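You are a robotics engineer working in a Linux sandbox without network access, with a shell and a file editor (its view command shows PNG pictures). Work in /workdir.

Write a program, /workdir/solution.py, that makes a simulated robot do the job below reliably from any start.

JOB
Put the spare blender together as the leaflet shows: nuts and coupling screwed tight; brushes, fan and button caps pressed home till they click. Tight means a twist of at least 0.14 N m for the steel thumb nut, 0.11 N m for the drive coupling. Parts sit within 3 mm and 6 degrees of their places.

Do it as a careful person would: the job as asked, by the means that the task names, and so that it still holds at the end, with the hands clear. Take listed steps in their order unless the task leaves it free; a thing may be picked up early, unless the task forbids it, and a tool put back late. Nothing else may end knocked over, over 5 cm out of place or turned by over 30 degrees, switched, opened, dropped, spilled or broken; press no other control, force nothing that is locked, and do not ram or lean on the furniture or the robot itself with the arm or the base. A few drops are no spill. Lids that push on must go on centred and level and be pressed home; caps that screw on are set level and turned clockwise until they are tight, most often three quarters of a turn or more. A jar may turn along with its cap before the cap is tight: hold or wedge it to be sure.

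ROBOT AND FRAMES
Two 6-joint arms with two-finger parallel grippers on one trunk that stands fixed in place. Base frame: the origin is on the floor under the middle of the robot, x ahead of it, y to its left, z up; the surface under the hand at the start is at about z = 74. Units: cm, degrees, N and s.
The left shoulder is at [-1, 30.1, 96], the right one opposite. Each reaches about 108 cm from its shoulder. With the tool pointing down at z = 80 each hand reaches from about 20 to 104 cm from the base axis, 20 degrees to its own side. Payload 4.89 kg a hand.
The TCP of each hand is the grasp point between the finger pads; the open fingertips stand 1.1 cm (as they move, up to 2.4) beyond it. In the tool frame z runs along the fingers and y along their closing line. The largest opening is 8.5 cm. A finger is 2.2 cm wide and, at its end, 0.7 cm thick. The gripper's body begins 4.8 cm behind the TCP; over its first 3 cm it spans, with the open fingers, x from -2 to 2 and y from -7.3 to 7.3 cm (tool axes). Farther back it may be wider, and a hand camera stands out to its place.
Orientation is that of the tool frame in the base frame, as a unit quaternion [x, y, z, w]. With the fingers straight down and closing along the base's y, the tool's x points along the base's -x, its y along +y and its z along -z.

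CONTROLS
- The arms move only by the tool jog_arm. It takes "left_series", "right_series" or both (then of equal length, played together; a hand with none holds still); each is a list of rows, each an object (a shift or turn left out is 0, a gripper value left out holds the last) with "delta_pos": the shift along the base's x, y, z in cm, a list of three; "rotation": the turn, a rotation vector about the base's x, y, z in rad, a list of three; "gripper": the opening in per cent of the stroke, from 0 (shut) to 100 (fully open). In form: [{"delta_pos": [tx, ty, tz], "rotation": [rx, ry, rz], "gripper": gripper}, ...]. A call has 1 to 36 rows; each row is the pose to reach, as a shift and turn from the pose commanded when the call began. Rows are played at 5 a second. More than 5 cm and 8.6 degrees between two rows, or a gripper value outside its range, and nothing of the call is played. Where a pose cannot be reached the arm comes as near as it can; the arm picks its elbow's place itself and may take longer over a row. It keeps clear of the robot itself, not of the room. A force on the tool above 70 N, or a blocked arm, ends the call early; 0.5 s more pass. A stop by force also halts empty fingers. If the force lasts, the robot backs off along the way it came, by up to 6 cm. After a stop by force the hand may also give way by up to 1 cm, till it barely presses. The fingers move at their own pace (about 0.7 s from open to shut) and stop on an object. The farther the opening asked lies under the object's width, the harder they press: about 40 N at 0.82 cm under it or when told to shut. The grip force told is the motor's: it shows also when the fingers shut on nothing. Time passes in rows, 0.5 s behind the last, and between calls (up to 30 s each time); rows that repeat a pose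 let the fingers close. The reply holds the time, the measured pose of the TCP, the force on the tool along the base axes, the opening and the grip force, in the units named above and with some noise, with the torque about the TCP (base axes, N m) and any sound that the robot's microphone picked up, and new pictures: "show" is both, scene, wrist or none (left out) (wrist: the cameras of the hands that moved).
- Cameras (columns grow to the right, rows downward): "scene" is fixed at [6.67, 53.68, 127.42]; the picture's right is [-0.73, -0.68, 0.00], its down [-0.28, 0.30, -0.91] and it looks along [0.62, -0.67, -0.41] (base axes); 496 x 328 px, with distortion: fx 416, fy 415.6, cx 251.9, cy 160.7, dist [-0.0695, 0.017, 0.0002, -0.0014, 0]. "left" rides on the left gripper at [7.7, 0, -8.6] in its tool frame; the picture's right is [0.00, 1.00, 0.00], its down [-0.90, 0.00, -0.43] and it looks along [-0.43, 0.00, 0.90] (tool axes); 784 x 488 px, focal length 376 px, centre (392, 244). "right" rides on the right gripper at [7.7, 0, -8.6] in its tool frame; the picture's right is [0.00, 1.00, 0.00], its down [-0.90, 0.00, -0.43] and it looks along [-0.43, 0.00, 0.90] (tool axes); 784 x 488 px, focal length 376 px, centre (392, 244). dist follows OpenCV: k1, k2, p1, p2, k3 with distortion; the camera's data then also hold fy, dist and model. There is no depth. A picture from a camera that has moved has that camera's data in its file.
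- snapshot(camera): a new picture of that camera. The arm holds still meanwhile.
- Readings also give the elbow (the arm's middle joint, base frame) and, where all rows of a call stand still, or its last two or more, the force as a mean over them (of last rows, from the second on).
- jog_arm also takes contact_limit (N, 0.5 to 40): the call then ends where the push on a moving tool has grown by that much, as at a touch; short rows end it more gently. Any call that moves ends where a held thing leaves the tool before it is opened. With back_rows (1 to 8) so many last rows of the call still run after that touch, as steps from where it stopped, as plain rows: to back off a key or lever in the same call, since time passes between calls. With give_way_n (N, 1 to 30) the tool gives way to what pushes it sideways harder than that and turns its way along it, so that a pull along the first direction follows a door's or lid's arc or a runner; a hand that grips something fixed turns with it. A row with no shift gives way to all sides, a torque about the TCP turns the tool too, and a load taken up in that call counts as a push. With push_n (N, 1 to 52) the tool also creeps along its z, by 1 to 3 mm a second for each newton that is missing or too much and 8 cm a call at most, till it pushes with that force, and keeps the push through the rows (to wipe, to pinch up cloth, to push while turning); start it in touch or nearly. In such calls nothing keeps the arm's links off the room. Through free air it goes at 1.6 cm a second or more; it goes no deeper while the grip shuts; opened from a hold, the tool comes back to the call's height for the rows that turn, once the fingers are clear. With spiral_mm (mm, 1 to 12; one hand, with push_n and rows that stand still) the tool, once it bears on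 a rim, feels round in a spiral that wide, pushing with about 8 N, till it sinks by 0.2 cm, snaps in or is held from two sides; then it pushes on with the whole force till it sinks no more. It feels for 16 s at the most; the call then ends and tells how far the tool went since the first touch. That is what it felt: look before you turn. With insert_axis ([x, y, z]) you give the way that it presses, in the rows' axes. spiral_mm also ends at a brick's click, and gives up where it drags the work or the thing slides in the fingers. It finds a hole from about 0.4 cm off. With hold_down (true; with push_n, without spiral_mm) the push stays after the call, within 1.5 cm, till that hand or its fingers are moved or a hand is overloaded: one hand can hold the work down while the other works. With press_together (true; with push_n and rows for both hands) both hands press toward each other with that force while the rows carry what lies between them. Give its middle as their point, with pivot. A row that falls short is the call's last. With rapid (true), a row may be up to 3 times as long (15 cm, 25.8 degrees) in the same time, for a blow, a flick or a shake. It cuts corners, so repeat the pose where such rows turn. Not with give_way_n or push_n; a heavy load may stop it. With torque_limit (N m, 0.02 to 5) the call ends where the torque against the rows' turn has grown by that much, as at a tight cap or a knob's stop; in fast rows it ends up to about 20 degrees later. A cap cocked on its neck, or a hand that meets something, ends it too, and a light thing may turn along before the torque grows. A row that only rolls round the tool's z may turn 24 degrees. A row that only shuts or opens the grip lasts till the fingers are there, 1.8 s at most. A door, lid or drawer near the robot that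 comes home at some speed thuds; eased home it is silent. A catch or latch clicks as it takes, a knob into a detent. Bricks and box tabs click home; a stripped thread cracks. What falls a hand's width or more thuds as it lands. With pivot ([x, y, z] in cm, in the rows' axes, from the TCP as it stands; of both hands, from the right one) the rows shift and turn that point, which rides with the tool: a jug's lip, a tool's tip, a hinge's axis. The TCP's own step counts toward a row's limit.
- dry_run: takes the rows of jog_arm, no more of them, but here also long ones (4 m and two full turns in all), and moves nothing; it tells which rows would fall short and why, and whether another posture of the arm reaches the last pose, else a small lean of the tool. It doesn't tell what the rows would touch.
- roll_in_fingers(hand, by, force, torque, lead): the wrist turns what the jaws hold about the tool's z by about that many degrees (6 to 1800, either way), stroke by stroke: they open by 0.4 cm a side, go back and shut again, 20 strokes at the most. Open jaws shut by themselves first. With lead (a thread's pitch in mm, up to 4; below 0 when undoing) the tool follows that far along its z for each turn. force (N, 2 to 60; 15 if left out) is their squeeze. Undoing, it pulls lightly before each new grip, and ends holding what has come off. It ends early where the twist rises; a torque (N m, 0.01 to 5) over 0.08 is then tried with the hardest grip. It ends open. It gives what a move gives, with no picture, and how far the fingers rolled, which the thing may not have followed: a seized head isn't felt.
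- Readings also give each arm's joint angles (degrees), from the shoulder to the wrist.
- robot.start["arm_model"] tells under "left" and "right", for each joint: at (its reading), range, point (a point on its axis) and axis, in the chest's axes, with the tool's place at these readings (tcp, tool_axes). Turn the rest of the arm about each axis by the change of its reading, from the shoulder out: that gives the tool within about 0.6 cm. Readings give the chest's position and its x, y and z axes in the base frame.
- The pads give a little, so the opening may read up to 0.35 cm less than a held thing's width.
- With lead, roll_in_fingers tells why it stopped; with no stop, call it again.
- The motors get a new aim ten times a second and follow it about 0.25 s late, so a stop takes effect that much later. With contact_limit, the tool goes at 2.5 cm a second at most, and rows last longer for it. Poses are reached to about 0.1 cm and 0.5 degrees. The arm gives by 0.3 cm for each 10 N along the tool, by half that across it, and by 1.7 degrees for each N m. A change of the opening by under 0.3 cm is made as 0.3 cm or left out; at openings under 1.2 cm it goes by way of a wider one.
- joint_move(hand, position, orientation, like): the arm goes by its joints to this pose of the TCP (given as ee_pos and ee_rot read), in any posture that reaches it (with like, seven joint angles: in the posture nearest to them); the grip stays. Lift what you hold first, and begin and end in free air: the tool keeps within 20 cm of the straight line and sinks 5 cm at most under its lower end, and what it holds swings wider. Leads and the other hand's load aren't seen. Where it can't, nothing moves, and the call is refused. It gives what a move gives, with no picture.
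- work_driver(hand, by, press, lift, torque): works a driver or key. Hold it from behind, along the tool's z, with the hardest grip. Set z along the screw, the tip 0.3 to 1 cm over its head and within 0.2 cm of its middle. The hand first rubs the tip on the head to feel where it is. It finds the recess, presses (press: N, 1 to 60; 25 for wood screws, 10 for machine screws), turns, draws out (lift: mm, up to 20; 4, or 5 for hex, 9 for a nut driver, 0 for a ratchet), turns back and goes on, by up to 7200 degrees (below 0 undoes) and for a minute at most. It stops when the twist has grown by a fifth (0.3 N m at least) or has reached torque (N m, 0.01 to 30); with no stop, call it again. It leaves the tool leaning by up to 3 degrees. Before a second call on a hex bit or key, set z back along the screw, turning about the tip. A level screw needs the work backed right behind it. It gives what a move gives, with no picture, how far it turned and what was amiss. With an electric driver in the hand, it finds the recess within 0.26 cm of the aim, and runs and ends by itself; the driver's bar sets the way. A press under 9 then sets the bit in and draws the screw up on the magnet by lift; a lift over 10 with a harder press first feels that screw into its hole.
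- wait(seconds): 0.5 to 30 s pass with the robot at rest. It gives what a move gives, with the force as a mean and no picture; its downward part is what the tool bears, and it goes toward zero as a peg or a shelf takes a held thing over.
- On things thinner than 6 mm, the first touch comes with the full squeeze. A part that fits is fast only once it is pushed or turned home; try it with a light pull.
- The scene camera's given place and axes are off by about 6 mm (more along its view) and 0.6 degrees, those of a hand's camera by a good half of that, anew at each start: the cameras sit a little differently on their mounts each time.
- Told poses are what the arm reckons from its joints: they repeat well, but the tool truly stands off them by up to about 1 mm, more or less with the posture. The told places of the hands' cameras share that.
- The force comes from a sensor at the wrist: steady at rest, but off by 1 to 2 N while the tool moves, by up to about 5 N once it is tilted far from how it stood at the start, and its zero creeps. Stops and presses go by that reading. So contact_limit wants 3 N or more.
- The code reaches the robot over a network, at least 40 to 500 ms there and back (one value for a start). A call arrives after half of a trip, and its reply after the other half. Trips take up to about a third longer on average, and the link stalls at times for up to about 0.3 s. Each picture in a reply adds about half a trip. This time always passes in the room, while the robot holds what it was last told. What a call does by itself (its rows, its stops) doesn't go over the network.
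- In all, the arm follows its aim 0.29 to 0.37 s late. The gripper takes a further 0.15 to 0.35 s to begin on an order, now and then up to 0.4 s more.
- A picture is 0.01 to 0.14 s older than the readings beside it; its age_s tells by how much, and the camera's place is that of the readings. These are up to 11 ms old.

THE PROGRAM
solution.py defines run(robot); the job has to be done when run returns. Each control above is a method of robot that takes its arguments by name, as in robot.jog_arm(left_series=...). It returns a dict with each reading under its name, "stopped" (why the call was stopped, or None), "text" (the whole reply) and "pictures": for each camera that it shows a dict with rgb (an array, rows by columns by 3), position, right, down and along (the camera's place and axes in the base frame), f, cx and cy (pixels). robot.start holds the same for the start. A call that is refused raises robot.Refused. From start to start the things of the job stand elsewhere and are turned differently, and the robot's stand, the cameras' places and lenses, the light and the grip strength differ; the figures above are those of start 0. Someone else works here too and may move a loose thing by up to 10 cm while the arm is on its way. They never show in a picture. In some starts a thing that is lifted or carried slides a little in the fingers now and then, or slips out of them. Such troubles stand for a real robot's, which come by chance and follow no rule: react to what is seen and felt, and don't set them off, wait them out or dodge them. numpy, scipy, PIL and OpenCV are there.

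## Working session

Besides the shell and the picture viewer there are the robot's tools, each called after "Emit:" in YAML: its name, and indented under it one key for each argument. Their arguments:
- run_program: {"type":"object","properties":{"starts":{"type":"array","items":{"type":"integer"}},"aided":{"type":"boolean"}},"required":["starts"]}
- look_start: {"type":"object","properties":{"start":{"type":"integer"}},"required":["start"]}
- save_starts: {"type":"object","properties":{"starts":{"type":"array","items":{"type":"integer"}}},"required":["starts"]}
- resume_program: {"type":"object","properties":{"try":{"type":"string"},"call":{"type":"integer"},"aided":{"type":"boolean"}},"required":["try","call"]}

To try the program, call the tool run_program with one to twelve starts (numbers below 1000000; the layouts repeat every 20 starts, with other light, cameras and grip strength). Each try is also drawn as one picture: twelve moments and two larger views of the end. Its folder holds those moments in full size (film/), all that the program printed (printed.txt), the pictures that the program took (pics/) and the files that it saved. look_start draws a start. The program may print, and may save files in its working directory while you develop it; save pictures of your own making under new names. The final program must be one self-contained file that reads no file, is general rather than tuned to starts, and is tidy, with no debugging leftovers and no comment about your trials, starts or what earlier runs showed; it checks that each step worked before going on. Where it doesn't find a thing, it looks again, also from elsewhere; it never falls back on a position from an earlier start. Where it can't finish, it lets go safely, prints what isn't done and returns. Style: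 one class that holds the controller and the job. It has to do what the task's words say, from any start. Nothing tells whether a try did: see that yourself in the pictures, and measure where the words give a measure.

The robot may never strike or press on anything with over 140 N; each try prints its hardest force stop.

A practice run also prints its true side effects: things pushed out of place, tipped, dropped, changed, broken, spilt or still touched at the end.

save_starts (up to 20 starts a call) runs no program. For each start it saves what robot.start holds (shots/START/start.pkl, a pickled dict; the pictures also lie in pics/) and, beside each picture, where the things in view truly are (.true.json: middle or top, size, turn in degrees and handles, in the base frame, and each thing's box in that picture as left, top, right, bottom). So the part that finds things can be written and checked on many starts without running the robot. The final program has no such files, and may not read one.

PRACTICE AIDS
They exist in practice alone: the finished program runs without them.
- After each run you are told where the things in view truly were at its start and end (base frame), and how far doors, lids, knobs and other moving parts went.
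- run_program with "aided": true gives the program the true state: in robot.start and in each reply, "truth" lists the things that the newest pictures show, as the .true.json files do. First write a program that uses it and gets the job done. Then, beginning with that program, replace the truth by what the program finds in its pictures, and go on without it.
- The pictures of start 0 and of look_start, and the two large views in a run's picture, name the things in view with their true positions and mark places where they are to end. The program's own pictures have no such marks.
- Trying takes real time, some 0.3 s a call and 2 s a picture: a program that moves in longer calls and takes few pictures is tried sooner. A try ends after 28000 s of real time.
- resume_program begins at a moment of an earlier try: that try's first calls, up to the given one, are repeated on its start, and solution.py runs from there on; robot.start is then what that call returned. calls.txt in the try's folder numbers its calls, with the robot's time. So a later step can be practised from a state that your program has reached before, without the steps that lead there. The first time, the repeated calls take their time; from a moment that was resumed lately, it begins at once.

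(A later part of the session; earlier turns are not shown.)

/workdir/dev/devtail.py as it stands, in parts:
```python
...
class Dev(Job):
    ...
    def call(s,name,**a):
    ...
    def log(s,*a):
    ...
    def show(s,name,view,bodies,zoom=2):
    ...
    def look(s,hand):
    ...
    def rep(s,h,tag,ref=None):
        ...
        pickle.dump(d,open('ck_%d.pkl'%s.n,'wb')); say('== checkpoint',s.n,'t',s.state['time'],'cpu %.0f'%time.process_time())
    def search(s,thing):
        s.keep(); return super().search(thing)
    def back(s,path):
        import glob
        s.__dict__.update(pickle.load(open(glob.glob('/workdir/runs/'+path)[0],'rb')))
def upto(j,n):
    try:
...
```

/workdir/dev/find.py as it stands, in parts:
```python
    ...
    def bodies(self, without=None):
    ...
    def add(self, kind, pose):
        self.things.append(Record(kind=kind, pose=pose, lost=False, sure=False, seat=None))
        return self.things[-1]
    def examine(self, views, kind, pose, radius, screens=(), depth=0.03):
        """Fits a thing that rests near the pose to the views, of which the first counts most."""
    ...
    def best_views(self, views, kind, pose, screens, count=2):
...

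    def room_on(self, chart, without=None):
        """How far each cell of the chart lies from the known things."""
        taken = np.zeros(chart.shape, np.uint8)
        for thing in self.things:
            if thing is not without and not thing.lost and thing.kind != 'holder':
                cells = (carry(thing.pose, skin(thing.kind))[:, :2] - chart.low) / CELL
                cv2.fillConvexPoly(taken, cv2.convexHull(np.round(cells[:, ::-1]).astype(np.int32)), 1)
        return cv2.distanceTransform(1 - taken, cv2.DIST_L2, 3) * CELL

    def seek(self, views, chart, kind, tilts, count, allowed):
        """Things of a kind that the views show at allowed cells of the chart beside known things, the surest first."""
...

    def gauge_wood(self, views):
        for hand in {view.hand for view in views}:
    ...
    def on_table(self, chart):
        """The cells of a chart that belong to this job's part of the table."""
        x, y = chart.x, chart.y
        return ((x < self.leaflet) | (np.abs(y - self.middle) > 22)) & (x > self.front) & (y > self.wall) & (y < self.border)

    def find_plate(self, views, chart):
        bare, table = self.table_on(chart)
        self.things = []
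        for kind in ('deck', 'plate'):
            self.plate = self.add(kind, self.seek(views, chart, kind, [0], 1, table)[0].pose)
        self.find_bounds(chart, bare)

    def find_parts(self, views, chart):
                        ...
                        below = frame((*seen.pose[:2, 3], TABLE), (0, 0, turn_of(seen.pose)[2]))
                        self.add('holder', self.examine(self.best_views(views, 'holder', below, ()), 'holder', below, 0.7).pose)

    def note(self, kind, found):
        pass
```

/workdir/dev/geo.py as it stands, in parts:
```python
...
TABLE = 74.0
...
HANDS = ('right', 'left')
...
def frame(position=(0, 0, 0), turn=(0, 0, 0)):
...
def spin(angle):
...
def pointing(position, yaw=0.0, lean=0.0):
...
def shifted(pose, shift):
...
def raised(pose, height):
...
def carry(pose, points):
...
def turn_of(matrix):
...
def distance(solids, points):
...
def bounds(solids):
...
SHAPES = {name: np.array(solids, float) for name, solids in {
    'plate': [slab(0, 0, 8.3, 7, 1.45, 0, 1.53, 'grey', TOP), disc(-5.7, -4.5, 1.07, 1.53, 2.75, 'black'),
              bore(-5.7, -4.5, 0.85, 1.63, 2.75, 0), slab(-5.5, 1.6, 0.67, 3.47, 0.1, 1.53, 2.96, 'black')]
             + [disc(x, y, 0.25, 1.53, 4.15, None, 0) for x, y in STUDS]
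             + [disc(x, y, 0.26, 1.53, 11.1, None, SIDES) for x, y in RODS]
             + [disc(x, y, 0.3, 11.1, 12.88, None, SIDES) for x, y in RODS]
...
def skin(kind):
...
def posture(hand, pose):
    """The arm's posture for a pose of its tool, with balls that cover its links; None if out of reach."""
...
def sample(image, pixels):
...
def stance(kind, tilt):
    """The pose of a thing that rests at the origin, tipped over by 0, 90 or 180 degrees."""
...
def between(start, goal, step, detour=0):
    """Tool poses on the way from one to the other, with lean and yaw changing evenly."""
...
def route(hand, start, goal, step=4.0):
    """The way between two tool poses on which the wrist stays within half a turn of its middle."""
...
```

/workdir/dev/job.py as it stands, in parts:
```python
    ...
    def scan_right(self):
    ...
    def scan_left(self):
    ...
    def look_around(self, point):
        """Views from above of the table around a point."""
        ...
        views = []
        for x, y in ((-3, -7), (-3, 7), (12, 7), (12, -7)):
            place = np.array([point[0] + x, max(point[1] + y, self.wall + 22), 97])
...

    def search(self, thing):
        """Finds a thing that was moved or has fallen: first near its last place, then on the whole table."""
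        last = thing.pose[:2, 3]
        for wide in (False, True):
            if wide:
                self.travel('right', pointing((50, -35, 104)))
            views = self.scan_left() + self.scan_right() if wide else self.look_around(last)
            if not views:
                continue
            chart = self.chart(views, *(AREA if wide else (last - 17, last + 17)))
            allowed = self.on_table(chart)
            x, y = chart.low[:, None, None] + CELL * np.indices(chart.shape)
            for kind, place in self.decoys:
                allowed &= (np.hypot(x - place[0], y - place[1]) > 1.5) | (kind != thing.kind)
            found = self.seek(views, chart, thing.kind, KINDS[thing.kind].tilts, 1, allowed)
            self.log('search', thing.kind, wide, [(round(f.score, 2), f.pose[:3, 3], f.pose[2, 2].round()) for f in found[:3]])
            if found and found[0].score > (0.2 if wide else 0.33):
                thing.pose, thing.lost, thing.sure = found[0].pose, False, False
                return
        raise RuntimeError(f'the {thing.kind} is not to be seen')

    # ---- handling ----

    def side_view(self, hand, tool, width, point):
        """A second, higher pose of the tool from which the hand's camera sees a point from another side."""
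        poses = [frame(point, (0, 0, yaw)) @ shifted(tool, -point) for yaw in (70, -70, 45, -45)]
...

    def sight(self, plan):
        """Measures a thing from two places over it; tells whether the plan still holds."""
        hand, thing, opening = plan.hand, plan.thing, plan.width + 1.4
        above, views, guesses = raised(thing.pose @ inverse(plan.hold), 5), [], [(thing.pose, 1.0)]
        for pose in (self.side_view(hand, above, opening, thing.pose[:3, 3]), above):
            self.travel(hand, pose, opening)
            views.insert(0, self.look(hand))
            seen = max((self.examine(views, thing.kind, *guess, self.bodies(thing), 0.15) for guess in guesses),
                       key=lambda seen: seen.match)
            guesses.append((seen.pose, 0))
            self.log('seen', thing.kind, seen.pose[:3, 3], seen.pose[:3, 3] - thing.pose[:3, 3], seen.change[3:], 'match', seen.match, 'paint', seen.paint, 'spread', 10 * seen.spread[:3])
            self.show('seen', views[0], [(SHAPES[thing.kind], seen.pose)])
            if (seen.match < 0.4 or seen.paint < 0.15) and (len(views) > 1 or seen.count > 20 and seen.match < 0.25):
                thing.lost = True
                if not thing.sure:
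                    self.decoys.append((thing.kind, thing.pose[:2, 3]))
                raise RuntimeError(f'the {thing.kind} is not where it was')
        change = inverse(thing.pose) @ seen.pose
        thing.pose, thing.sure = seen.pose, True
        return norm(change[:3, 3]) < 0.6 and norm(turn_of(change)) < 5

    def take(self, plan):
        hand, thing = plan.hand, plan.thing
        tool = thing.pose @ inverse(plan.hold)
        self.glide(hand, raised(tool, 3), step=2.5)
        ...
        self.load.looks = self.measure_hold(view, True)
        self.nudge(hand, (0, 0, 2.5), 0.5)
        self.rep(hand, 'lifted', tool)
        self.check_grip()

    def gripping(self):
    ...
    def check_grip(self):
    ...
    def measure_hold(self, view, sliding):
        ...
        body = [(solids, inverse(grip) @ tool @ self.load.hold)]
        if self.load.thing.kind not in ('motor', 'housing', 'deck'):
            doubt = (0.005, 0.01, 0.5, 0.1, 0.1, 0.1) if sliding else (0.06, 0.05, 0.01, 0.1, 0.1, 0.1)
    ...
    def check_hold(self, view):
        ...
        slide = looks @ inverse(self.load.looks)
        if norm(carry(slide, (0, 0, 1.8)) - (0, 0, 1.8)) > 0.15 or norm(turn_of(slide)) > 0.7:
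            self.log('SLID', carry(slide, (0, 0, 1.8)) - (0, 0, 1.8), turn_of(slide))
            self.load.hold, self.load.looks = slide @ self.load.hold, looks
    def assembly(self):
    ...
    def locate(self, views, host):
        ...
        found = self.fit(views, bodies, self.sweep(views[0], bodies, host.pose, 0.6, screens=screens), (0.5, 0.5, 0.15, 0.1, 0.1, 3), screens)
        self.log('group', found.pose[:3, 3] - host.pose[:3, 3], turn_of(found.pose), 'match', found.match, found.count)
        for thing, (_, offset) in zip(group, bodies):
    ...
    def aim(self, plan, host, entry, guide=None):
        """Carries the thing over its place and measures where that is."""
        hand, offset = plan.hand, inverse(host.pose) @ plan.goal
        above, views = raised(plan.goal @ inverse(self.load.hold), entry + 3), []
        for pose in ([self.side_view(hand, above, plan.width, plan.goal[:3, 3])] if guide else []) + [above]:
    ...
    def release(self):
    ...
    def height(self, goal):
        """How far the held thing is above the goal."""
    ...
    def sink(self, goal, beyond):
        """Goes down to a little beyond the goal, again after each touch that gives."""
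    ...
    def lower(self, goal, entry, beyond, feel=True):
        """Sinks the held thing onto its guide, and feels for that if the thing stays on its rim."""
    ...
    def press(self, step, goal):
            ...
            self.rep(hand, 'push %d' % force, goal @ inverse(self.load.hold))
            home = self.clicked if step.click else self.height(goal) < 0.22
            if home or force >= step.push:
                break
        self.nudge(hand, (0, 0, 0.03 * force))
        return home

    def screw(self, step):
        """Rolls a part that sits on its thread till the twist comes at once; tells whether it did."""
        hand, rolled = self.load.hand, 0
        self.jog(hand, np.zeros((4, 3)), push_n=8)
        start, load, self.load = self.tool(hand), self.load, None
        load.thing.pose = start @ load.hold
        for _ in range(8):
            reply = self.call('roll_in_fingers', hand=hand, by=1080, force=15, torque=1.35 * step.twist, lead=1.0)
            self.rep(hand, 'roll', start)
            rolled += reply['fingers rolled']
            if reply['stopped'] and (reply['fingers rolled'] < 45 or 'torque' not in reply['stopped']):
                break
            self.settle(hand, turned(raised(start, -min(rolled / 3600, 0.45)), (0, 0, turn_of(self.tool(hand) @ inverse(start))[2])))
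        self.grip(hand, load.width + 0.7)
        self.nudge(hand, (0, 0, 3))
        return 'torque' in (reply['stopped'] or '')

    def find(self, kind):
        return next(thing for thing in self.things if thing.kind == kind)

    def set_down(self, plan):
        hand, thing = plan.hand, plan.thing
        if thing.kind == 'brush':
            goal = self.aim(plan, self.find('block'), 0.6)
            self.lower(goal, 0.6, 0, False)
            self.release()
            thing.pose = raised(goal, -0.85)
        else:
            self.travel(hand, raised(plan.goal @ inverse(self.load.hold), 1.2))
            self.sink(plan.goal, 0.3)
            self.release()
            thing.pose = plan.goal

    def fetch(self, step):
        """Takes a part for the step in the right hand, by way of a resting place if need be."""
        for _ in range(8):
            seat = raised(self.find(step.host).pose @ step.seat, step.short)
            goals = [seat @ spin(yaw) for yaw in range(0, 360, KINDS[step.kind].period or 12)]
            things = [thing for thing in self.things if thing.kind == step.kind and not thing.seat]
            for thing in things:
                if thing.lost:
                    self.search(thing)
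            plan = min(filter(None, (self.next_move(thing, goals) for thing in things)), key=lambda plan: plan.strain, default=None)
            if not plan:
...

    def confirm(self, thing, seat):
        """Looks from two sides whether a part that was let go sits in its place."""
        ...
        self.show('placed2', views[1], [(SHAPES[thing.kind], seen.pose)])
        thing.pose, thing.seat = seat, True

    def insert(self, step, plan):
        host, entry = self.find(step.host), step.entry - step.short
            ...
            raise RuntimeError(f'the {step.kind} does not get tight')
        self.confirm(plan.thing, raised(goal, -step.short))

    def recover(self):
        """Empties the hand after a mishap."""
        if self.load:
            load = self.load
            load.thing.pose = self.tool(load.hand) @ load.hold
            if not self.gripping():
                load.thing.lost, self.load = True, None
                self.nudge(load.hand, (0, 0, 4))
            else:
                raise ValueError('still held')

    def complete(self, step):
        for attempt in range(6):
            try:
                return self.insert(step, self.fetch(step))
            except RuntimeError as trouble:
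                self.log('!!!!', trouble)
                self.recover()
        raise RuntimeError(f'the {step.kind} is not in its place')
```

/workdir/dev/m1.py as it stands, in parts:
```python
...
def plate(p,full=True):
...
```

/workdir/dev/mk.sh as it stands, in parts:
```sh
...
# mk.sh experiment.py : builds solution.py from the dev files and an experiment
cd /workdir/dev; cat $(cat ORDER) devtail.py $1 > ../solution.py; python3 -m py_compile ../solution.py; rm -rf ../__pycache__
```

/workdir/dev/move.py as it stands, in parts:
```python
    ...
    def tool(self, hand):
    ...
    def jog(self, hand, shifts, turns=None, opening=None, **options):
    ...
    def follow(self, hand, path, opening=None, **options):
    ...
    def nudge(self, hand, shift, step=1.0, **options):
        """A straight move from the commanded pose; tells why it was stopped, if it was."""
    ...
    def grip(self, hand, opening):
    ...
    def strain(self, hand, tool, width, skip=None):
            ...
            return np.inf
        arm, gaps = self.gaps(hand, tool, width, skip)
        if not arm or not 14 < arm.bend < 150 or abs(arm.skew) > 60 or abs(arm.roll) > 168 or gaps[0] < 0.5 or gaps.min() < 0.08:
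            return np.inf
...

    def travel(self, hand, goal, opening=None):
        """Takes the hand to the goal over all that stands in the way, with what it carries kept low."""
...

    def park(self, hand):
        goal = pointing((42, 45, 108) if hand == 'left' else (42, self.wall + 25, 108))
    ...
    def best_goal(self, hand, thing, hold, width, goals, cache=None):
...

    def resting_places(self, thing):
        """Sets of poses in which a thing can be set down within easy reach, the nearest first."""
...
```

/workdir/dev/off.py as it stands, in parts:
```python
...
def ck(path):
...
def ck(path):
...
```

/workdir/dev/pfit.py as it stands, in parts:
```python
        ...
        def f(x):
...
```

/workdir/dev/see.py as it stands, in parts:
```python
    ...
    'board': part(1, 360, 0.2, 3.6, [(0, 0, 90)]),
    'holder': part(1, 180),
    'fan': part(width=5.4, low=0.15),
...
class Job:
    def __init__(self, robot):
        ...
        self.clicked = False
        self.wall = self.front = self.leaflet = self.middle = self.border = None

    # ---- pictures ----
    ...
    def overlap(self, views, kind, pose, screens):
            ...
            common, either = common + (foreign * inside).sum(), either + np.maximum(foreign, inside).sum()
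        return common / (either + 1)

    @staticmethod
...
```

```bash
cd /workdir/dev; python3 - <<'E'
s=open('see.py').read()
s=s.replace("        return common / (either + 1)\n","        return (common + 7) / (either + 10)\n")
s=s.replace("        self.wall = self.front = self.leaflet = self.middle = self.border = None\n","        self.wall = self.front = self.leaflet = self.middle = self.border = self.vacant = None\n")
s=s.replace("AREA =","STANDS = {'brush': 'block', 'board': 'holder'}\nLEANS = (0, -15, 15, -30, 30, -45, 45)\nAREA =")
s=s.replace("'holder': part(1, 180),","'holder': part(1, 180),")
open('see.py','w').write(s)

s=open('find.py').read()
s=s.replace("Record(kind=kind, pose=pose, lost=False, sure=False, seat=None)","Record(kind=kind, pose=pose, lost=False, sure=False, fallen=False, seat=False)")
a=s.index("    def room_on("); b=s.index("    def gauge_wood")
s=s[:a]+'''    def recognise(self, views, kind, seen, screens, bias=1.0):
        """The likeliest of a fit and those in which the thing stands or lies otherwise at the same place."""
        middle, tilts = carry(seen.pose, bounds(SHAPES[kind])[0]), KINDS[kind].tilts
        floor = carry(seen.pose, skin(kind))[:, 2].min()
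        options = [seen] + [self.examine(views, kind, frame((*middle[:2], floor), (0, 0, yaw)) @ stance(kind, tilt), 1.2, screens, 0.1)
                            for tilt in tilts if len(tilts) > 1 for yaw in range(0, 360, 20 if tilt == 90 else 360)]
        for option in options:
            option.score = np.cbrt(option.match * option.paint * self.overlap(views, kind, option.pose, screens))
        self.log('stances', kind, [(round(float(o.score), 2), round(float(o.match), 2), round(float(o.paint), 2), int(round(o.pose[2, 2])), int(np.degrees(np.arctan2(o.pose[1, 2], o.pose[0, 2])))) for o in [seen] + sorted(options[1:], key=lambda o: -o.score)[:5]])
        return max(options, key=lambda option: option.score * (bias if option.pose[:3, 2] @ seen.pose[:3, 2] > 0.9 else 1))

    def room_on(self, chart, *without):
        """How far each cell of the chart lies from the known things that stand on its floor."""
        taken = np.zeros(chart.shape, np.uint8)
        for thing in self.things:
            points = carry(thing.pose, skin(thing.kind))
            if not thing.lost and thing.kind not in without and points[:, 2].max() > chart.floor + 0.5:
                cells = (points[:, :2] - chart.low) / CELL
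                cv2.fillConvexPoly(taken, cv2.convexHull(np.round(cells[:, ::-1]).astype(np.int32)), 1)
        return cv2.distanceTransform(1 - taken, cv2.DIST_L2, 3) * CELL

    def seek(self, views, chart, kind, tilts, count, allowed, host=None):
        """Things of a kind that the views show at allowed cells of the chart beside known things, the surest first."""
        room = self.room_on(chart, host, 'holder' if kind == 'board' else None)
        allowed = allowed & (room > 0.6 * SHAPES[kind][:, 2:4].max(0).min())
        found, screens = [], self.bodies()
        for tilt in tilts:
            for score, pose in self.spot(chart, kind, tilt, count + 2, allowed):
                if score > 0.12:
                    seen = self.examine(self.best_views(views, kind, pose, screens), kind, pose, 0.7, screens)
                    seen.score = np.sqrt(score * np.sqrt(max(seen.match, 0) * seen.paint))
                    found.append(seen)
        return sorted(found, key=lambda seen: -seen.score)

'''+s[b:]
s=s.replace("""        return ((x < self.leaflet) | (np.abs(y - self.middle) > 22)) & (x > self.front) & (y > self.wall) & (y < self.border)
""","""        return ((x < self.leaflet) | (np.abs(y - self.middle) > 22)) & (x > self.front) & (y > self.wall) & (y < self.border)

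    def may_lie(self, chart, host):
        \"\"\"The cells of a chart where a thing can have come to rest: on the host, or on table that was bare.\"\"\"
        if host:
            cells = np.dstack([chart.x, chart.y, np.full(chart.shape, chart.floor - 0.2)])
            return distance(SHAPES[host.kind][:1], carry(inverse(host.pose), cells)) < 0
        return self.on_table(chart) & (sample(self.vacant, np.dstack([chart.y - AREA[0][1], chart.x - AREA[0][0]]) / CELL) > 0)
""")
s=s.replace("""                        self.add('holder', self.examine(self.best_views(views, 'holder', below, ()), 'holder', below, 0.7).pose)
""","""                        self.add('holder', self.examine(self.best_views(views, 'holder', below, ()), 'holder', below, 0.7).pose)
        self.vacant = cv2.dilate(((chart.bare > 0.2) | (self.room_on(chart) < 2)).astype(np.uint8), np.ones((3, 3), np.uint8))
        self.vacant = cv2.morphologyEx(self.vacant, cv2.MORPH_OPEN, np.ones((11, 11), np.uint8))
""")
open('find.py','w').write(s)

s=open('move.py').read()
s=s.replace("""        arm, gaps = self.gaps(hand, tool, width, skip)
        if not arm or not 14 < arm.bend < 150""","""        if not posture(hand, raised(tool, 9)):
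            return np.inf
        arm, gaps = self.gaps(hand, tool, width, skip)
        if not arm or not 14 < arm.bend < 150""")
a=s.index("    def travel("); b=s.index("    def park(")
s=s[:a]+'''    def overpass(self, hand, stops, width):
        """A way over the stops that clears all below, with a load kept low; and how many of its poses can't be taken."""
        load = self.load if self.load and self.load.hand == hand else None
        path, heights = stops[:1] + [pose for pair in zip(stops, stops[1:]) for pose in route(hand, *pair, 3.2)], []
        for pose in path:
            lift = max(0, TABLE + 14 - pose[2, 3])
            lift *= not load and bool(posture(hand, raised(pose, lift + 3)))
            while lift < 25 and self.gaps(hand, raised(pose, lift), width, load and load.thing, load)[1][1:].min() < 1.3:
                lift += 1
            heights.append(pose[2, 3] + lift)
        apart = np.abs(np.subtract.outer(np.arange(len(path)), np.arange(len(path))))
        heights = (np.array(heights) - 2.5 * (apart - 1).clip(0)).max(1)
        over = [raised(pose, height - pose[2, 3]) for pose, height in zip(path, heights)]
        checks = [self.gaps(hand, pose, width, load and load.thing, load) for pose in over]
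        return over, sum(not arm or arm.bend < 5 or gaps[0] < 0.3 for arm, gaps in checks)

    def travel(self, hand, goal, opening=None):
        """Takes the hand to the goal; nearer to the robot and farther from the wall where the straight way won't do."""
        start, width = self.tool(hand), max(self.width(hand), opening or 0)
        way, faults = self.overpass(hand, [start, goal], width)
        for limit in (80, 72, 64, 56):
            if faults:
                stops = [shifted(pose, (min(0, limit - pose[0, 3]), max(0, self.wall + 22 - pose[1, 3]), 0)) for pose in (start, goal)]
                way, faults = min((way, faults), self.overpass(hand, [start, *stops, goal], width), key=lambda pair: pair[1])
                self.log('NOTE via', limit, faults)
        self.follow(hand, between(start, way[0], 3.0) + way + between(way[-1], goal, 2.5) + [goal], opening)

'''+s[b:]
s=s.replace("""            lift = max(0, TABLE + 14 - pose[2, 3])
            lift *= not load and bool(posture(hand, raised(pose, lift + 3)))
""","""            lift = max(0, TABLE + 14 - pose[2, 3]) if not load and posture(hand, raised(pose, TABLE + 17 - pose[2, 3])) else 0
""")
a=s.index("    def resting_places(")
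s=s[:a]+'''    def resting_places(self, thing, tilt):
        """Sets of poses in which a thing can be set down within easy reach, the nearest first."""
        yaws = [spin(yaw) for yaw in range(0, 360, 180 if thing.kind == 'board' else 12)]
        if thing.kind in STANDS and not tilt:
            stand = self.find(STANDS[thing.kind])
            for y in (-2.4, 2.4) if thing.kind == 'brush' else (0,):
                hole = stand.pose @ frame((0, y, SHAPES[stand.kind][0, 6] - 0.7))
                if self.room_at(hole[None, :2, 3], thing, stand) > 1:
                    yield [hole @ yaw for yaw in yaws]
            return
        across = bounds(SHAPES[thing.kind])[1]
        spots = np.array(list(product(np.arange(max(self.front + across + 8, 38), self.leaflet - across - 3),
                                      np.arange(self.wall + 20, self.border - across - 3))))
        room = self.room_at(spots, thing) - across
        merit = np.minimum(room, 6) - 0.05 * norm(spots - thing.pose[:2, 3], axis=1) - 0.05 * np.abs(spots[:, 1] - self.middle)
        for _ in range(5 if tilt in KINDS[thing.kind].tilts else 0):
            spot = spots[merit.argmax()]
            for heading in range(0, 360, 45 if tilt else 360) if room[merit.argmax()] > 1.5 else ():
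                yield [frame((*spot, TABLE), (0, 0, heading)) @ stance(thing.kind, tilt) @ yaw for yaw in yaws]
            merit[norm(spots - spot, axis=1) < 8] = -np.inf

    def room_at(self, spots, *without):
        points = np.vstack([carry(thing.pose, skin(thing.kind))[:, :2] for thing in self.things
                            if not thing.lost and not any(thing is other for other in without)])
        return cKDTree(points).query(spots)[0]

    def next_move(self, thing, goals):
        """The move that takes a thing to one of the goals, or else to a place from which it can go on."""
        best = self.plan(thing, thing.pose, goals, (0,), ['right'])
        if best and best.strain < 6:
            return best
        stands = list(self.resting_places(thing, 0))
        for places in stands:
            for hand in HANDS:
                first = self.plan(thing, thing.pose, places, LEANS, [hand])
                then = first and self.plan(thing, first.goal, goals, (0,), ['right'])
                if then:
                    first.strain += then.strain + 4
                    if not best or first.strain < best.strain:
                        best = first
                    break
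            if best and best.strain < 14:
                break
        if best:
            return best
        for places in self.resting_places(thing, 90):
            if any(self.plan(thing, places[0], stand, LEANS, ['right']) for stand in stands[:2]):
                first = self.plan(thing, thing.pose, places, LEANS, HANDS)
                if first:
                    first.strain += 40
                    return first
        return None
'''
open('move.py','w').write(s)

s=open('job.py').read()
s=s.replace("for x, y in ((-3, -7), (-3, 7), (12, 7), (12, -7)):","for x, y in ((-4, -7), (-4, 7), (6, 7), (6, -7)):")
a=s.index("    def search("); b=s.index("    # ---- handling ----")
s=s[:a]+'''    def search(self, thing):
        """Finds a thing that was moved or has fallen: first near its last place, then on the whole table."""
        last, top = thing.pose[:2, 3], self.find('deck') if self.find('deck').seat else self.plate
        for wide in (False, True):
            if wide:
                self.travel('right', pointing((50, -35, 104)))
            views = self.scan_left() + self.scan_right() if wide else self.look_around(last)
            for host in (None, top, self.find('block')) if views else ():
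                if host and (host.lost or bounds(SHAPES[thing.kind])[2] > 3 or norm(host.pose[:2, 3] - last) > 16 and not wide):
                    continue
                floor, middle = (host.pose[2, 3] + SHAPES[host.kind][0, 6], host.pose[:2, 3]) if host else (TABLE, last)
                chart = self.chart(views, *(AREA if wide and not host else (middle - 17, middle + 17)), floor)
                allowed = self.may_lie(chart, host)
                for kind, place in self.decoys:
                    allowed &= (np.hypot(chart.x - place[0], chart.y - place[1]) > 1.5) | (kind != thing.kind)
                found = [self.recognise(self.best_views(views, thing.kind, seen.pose, self.bodies(), 3), thing.kind, seen, self.bodies())
                         for seen in self.seek(views, chart, thing.kind, KINDS[thing.kind].tilts, 1, allowed, host and host.kind)[:3]]
                self.log('search', thing.kind, wide, host and host.kind, [(round(f.score, 2), carry(f.pose, bounds(SHAPES[thing.kind])[0]), f.pose[2, 2].round()) for f in found])
                best = max(found, key=lambda seen: seen.score, default=None)
                if best and best.score > 0.45:
                    thing.pose, thing.lost, thing.sure, thing.fallen = best.pose, False, False, True
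                    return
        raise RuntimeError(f'the {thing.kind} is not to be seen')

'''+s[b:]
a=s.index("    def sight("); b=s.index("    def take(")
s=s[:a]+'''    def sight(self, plan):
        """Measures a thing from two places over it; tells whether the plan still holds."""
        hand, thing, opening = plan.hand, plan.thing, plan.width + 1.4
        above, views, guesses = raised(thing.pose @ inverse(plan.hold), 5), [], [(thing.pose, 1.0)]
        for pose in (self.side_view(hand, above, opening, thing.pose[:3, 3]), above):
            self.travel(hand, pose, opening)
            views.insert(0, self.look(hand))
            seen = max((self.examine(views, thing.kind, *guess, self.bodies(thing), 0.15) for guess in guesses),
                       key=lambda seen: seen.match)
            guesses.append((seen.pose, 0))
            if thing.fallen and len(views) > 1:
                seen = self.recognise(views, thing.kind, seen, self.bodies(thing), 1.1)
            self.log('seen', thing.kind, seen.pose[:3, 3], seen.pose[:3, 3] - thing.pose[:3, 3], seen.change[3:], 'match', seen.match, 'paint', seen.paint, 'spread', 10 * seen.spread[:3])
            self.show('seen', views[0], [(SHAPES[thing.kind], seen.pose)])
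            if (seen.match < 0.4 or seen.paint < 0.15) if len(views) > 1 else (seen.count > 20 and seen.match < 0.2):
                thing.lost = True
                if not thing.sure:
                    self.decoys.append((thing.kind, thing.pose[:2, 3]))
                raise RuntimeError(f'the {thing.kind} is not where it was')
        shift, turn = seen.pose[:3, 3] - thing.pose[:3, 3], turn_of(inverse(thing.pose) @ seen.pose)
        thing.pose, thing.sure, thing.fallen = seen.pose, True, False
        return norm(shift) < 0.6 and norm(turn) < 5

'''+s[b:]
s=s.replace("""        self.nudge(hand, (0, 0, 2.5), 0.5)
        self.rep(hand, 'lifted', tool)
        self.check_grip()
""","""        resting = self.state[hand + '_wrist_force'][2]
        self.nudge(hand, (0, 0, 2.5), 0.5)
        self.rep(hand, 'lifted', tool)
        self.check_grip()
        if self.state[hand + '_wrist_force'][2] < min(resting, 0) - 9:
            self.sink(thing.pose, 0)
            self.release()
            raise RuntimeError(f'the {thing.kind} is stuck')
""")
s=s.replace("""        if norm(carry(slide, (0, 0, 1.8)) - (0, 0, 1.8)) > 0.15 or norm(turn_of(slide)) > 0.7:
""","""        if self.load.thing.kind in BULKY or norm(slide[:3, 3]) > 0.15:
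""")
s=s.replace("""            self.log('SLID', carry""","""            self.log('SLID' if norm(carry(slide, (0, 0, 1.8)) - (0, 0, 1.8)) > 0.15 or norm(turn_of(slide)) > 0.7 else 'slid', carry""")
s=s.replace("not in ('motor', 'housing', 'deck'):","not in BULKY:")
s=s.replace("raised(plan.goal @ inverse(self.load.hold), entry + 3), []","raised(plan.goal @ inverse(self.load.hold), entry + (7 if plan.thing.kind == 'fan' else 3)), []")
s=s.replace("""        self.log('group', found""","""        if found.match < 0.35:
            host.lost = True
            raise RuntimeError(f'the {host.kind} is not where it was')
        self.log('group', found""")
s=s.replace("""            home = self.clicked if step.click else self.height(goal) < 0.22
            if home or force >= step.push:
                break
        self.nudge(hand, (0, 0, 0.03 * force))
        return home
""","""            left = self.height(goal)
            if (self.clicked if step.click else left < 0.15) or force >= step.push:
                break
        self.nudge(hand, (0, 0, 0.033 * force))
        return self.clicked if step.click else left < 0.35
""")
a=s.index("    def screw("); b=s.index("    def find(")
s=s[:a]+'''    def screw(self, step):
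        """Rolls a part that sits on its thread till the twist comes at once; tells whether it did."""
        hand, load = self.load.hand, self.load
        self.jog(hand, np.zeros((4, 3)), push_n=8)
        start = self.tool(hand)
        load.thing.pose, self.load = self.tool(hand) @ load.hold, None
        for _ in range(6):
            reply = self.call('roll_in_fingers', hand=hand, by=1440, force=15, torque=1.35 * step.twist, lead=1.0)
            self.rep(hand, 'roll', start)
            tight = 'torque' in (reply['stopped'] or '')
            if reply['stopped'] and (not tight or reply['fingers rolled'] < 45):
                break
        self.grip(hand, load.width + 0.7)
        self.nudge(hand, (0, 0, 3))
        return tight

'''+s[b:]
a=s.index("    def set_down("); b=s.index("    def fetch(")
s=s[:a]+'''    def set_down(self, plan):
        hand, thing = plan.hand, plan.thing
        if thing.kind in STANDS and plan.goal[2, 2] > 0.9:
            goal = self.aim(plan, self.find(STANDS[thing.kind]), 0.6)
            self.lower(goal, 0.6, 0, False)
            self.release()
            thing.pose = raised(goal, -0.85) if thing.kind == 'brush' else raised(goal, -0.8) @ stance('board', 0)
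        else:
            self.travel(hand, raised(plan.goal @ inverse(self.load.hold), 1.2))
            self.sink(plan.goal, 0.3)
            self.release()
            thing.pose = plan.goal

'''+s[b:]
s=s.replace("""            seat = raised(self.find(step.host).pose @ step.seat, step.short)
            goals = [seat @ spin(yaw) for yaw in range(0, 360, KINDS[step.kind].period or 12)]
            things = [thing for thing in self.things if thing.kind == step.kind and not thing.seat]
            for thing in things:
                if thing.lost:
                    self.search(thing)
""","""            for thing in self.things:
                if thing.lost:
                    (self.search_assembly if thing.seat else self.search)(thing)
            seat = raised(self.find(step.host).pose @ step.seat, step.short)
            goals = [seat @ spin(yaw) for yaw in range(0, 360, KINDS[step.kind].period or 12)]
            things = [thing for thing in self.things if thing.kind == step.kind and not thing.seat]
""")
s=s.replace("""    # ---- handling ----
""","""    def search_assembly(self, _):
        \"\"\"Finds the plate with all that is on it after it was moved.\"\"\"
        group = self.assembly()
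        top = next(thing for kind in ('deck', 'housing', 'plate') for thing in group if thing.kind == kind)
        views, middle = self.look_around(top.pose[:2, 3]), top.pose[:2, 3]
        for thing in group:
            thing.lost = True
        found = self.seek(views, self.chart(views, middle - 22, middle + 22, top.pose[2, 3]), top.kind, [0], 1, True)
        self.log('search assembly', [(f.score, f.pose[:3, 3]) for f in found])
        if not found or found[0].score < 0.3:
            raise RuntimeError('the plate is not to be seen')
        change = found[0].pose @ spin(180 * (found[0].pose[:3, 0] @ top.pose[:3, 0] < 0)) @ inverse(top.pose)
        for thing in group:
            thing.pose, thing.lost = change @ thing.pose, False

    # ---- handling ----
""")
s=s.replace("""        thing.pose, thing.seat = seat, True

    def insert""","""        if not fast and seen.match < 0.35:
            thing.pose, thing.lost = seat, True
            raise RuntimeError(f'the {thing.kind} is not in its place')
        if not fast and seen.pose[2, 3] - seat[2, 3] > 0.45:
            thing.pose = seen.pose
            raise RuntimeError(f'the {thing.kind} sits too high')
        thing.pose, thing.seat = seat, True

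    def insert""").replace("def confirm(self, thing, seat):","def confirm(self, thing, seat, fast):").replace("self.confirm(plan.thing, raised(goal, -step.short))","self.confirm(plan.thing, raised(goal, -step.short), step.click or step.twist)")
a=s.index("    def recover("); b=s.index("    def complete(")
s=s[:a]+'''    def recover(self):
        """Empties the hand after a mishap."""
        load = self.load
        if load and self.gripping():
            for places in (places for tilt in (0, 90) for places in self.resting_places(load.thing, tilt)):
                goal = self.best_goal(load.hand, load.thing, load.hold, load.width, places)[1]
                if goal is not None:
                    return self.set_down(Record(hand=load.hand, thing=load.thing, goal=goal))
            self.set_down(Record(hand=load.hand, thing=load.thing, goal=load.source))
        elif load:
            thing, place, self.load = load.thing, self.tool(load.hand) @ load.hold, None
            thing.lost = norm((place - load.source)[:2, 3]) > 3
            thing.pose, thing.fallen = place if thing.lost else load.source, True
            self.nudge(load.hand, (0, 0, 4))

    def complete(self, step):
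        for attempt in range(8):
            try:
                self.recover()
                return self.insert(step, self.fetch(step))
            except RuntimeError as trouble:
                self.log('!!!!', trouble)
        raise RuntimeError(f'the {step.kind} is not in its place')
'''
open('job.py','w').write(s)
s=open('see.py').read()
s=s.replace("STANDS = {","BULKY = ('motor', 'housing', 'deck')\nSTANDS = {")
open('see.py','w').write(s)
s=open('devtail.py').read()
s=s.replace("""        s.__dict__.update(pickle.load(open(glob.glob('/workdir/runs/'+path)[0],'rb')))""","""        s.__dict__.update(pickle.load(open(glob.glob('/workdir/runs/'+path)[0],'rb')))
        for t in s.things: t.fallen=getattr(t,'fallen',False)""")
open('devtail.py','w').write(s)
E
cat > /tmp/b.py <<'E'
exec(open('/workdir/dev/off.py').read())
Job.log=lambda s,*a: print(*a)
for path in ('020_start23/ck_242.pkl','020_start24/ck_232.pkl'):
    j=ck(path); st=STEPS[6]; seat=j.find('motor').pose@st.seat
    t=[t for t in j.things if t.kind=='brush' and not t.seat][0]
    goals=[seat@spin(y) for y in range(0,360,12)]
    for k in range(4):
        t0=time.time(); p=j.next_move(t,goals)
        if not p: print('none'); break
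        print(p.hand,p.strain,p.width,p.goal[:3,3],p.goal[:3,2],(t.pose@inverse(p.hold))[:3,2],time.time()-t0)
        if p.goals is goals: break
        t.pose=raised(p.goal,-.85*(p.goal[2,2]>.9))
j=ck('020_start21/ck_458.pkl'); t=j.find('housing'); goals=[j.plate.pose@STEPS[10].seat@spin(y) for y in (0,180)]
p=j.next_move(t,goals); print(p.hand,p.strain,p.goal[:3,3],p.goals is goals)
j.load=Record(hand=p.hand,thing=t,hold=p.hold,width=p.width)
start=raised(t.pose@inverse(p.hold),2.5); j.tool=lambda h:start; j.width=lambda h:.4
j.follow=lambda h,path,o: print(np.array([q[:3,3] for q in path])[::2].T)
j.travel(p.hand,raised(p.goal@inverse(p.hold),14.6))
E
python3 /tmp/b.py
```

```text
right 41.65196538917922 2.98 [85.73  2.55 74.68] [-0.71 -0.71  0.  ] [-0.21  0.16 -0.97] 0.5239479541778564
right 25.381445653874266 1.36 [63.75 -2.9  75.24] [-0.  0.  1.] [ 0.35  0.35 -0.87] 1.474480390548706
right 10.675001773333625 1.36 [ 66.25 -20.51  79.22] [-0.01  0.    1.  ] [ 0. -0. -1.] 3.4840877056121826
right 41.97720901931014 2.98 [ 40.19 -21.25  74.68] [1. 0. 0.] [ 0. -0. -1.] 0.6143245697021484
right 29.11148100350037 1.36 [58.7  -3.13 75.29] [-0.  0.  1.] [-0.71  0.   -0.71] 1.43701171875
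right 10.536973623331804 1.36 [ 61.28 -25.34  79.26] [ 0. -0.  1.] [ 0. -0. -1.] 3.280820608139038
right 3.2561929062333848 [ 64.03 -16.99  75.68] True
NOTE via 80 2
NOTE via 72 2
NOTE via 64 2
NOTE via 56 2
[[ 79.17  79.17  79.17  79.17  79.17  77.24  73.37  69.5   65.63  61.76  57.89  55.95]
 [  7.51   7.51   7.51   7.51   7.51   5.47   1.38  -2.71  -6.79 -10.88 -14.96 -17.01]
 [ 88.5   94.05  99.61 105.16 110.72 110.72 105.72 100.72  97.86  98.15  99.43  99.43]]
```

```bash
cd /workdir; ls; ls dev; wc -l dev/*.py; cat dev/mk.sh
```

```text
data
dev
pics
runs
shots
solution.py
start0
view
ORDER
core.py
core_old.py
devtail.py
e1.py
e2.py
find.py
g1.py
geo.py
job.py
job_old.py
kin.py
lib0.py
m1.py
m2.py
m3.py
m4.py
m5.py
mk.sh
mont.py
montage.py
move.py
off.py
ortho.py
par1.pkl
par2.pkl
par2l.pkl
pfit.py
s2_a.pkl
see.py
sm.py
tail0.py
vis.py
x1.py
x2.py
x3.py
x4.py
x5.py
xlib.py
   376 dev/core.py
   376 dev/core_old.py
    51 dev/devtail.py
    35 dev/e1.py
    15 dev/e2.py
   126 dev/find.py
    18 dev/g1.py
   336 dev/geo.py
   416 dev/job.py
   277 dev/job_old.py
    29 dev/kin.py
    36 dev/lib0.py
    22 dev/m1.py
    10 dev/m2.py
    17 dev/m3.py
    18 dev/m4.py
    25 dev/m5.py
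    15 dev/mont.py
    13 dev/montage.py
   240 dev/move.py
    42 dev/off.py
    30 dev/ortho.py
    23 dev/pfit.py
   286 dev/see.py
    14 dev/sm.py
    65 dev/tail0.py
   146 dev/vis.py
     4 dev/x1.py
    44 dev/x2.py
    25 dev/x3.py
     8 dev/x4.py
     8 dev/x5.py
     4 dev/xlib.py
  3150 total
#!/bin/bash
# mk.sh experiment.py : builds solution.py from the dev files and an experiment
cd /workdir/dev; cat $(cat ORDER) devtail.py $1 > ../solution.py; python3 -m py_compile ../solution.py; rm -rf ../__pycache__
```

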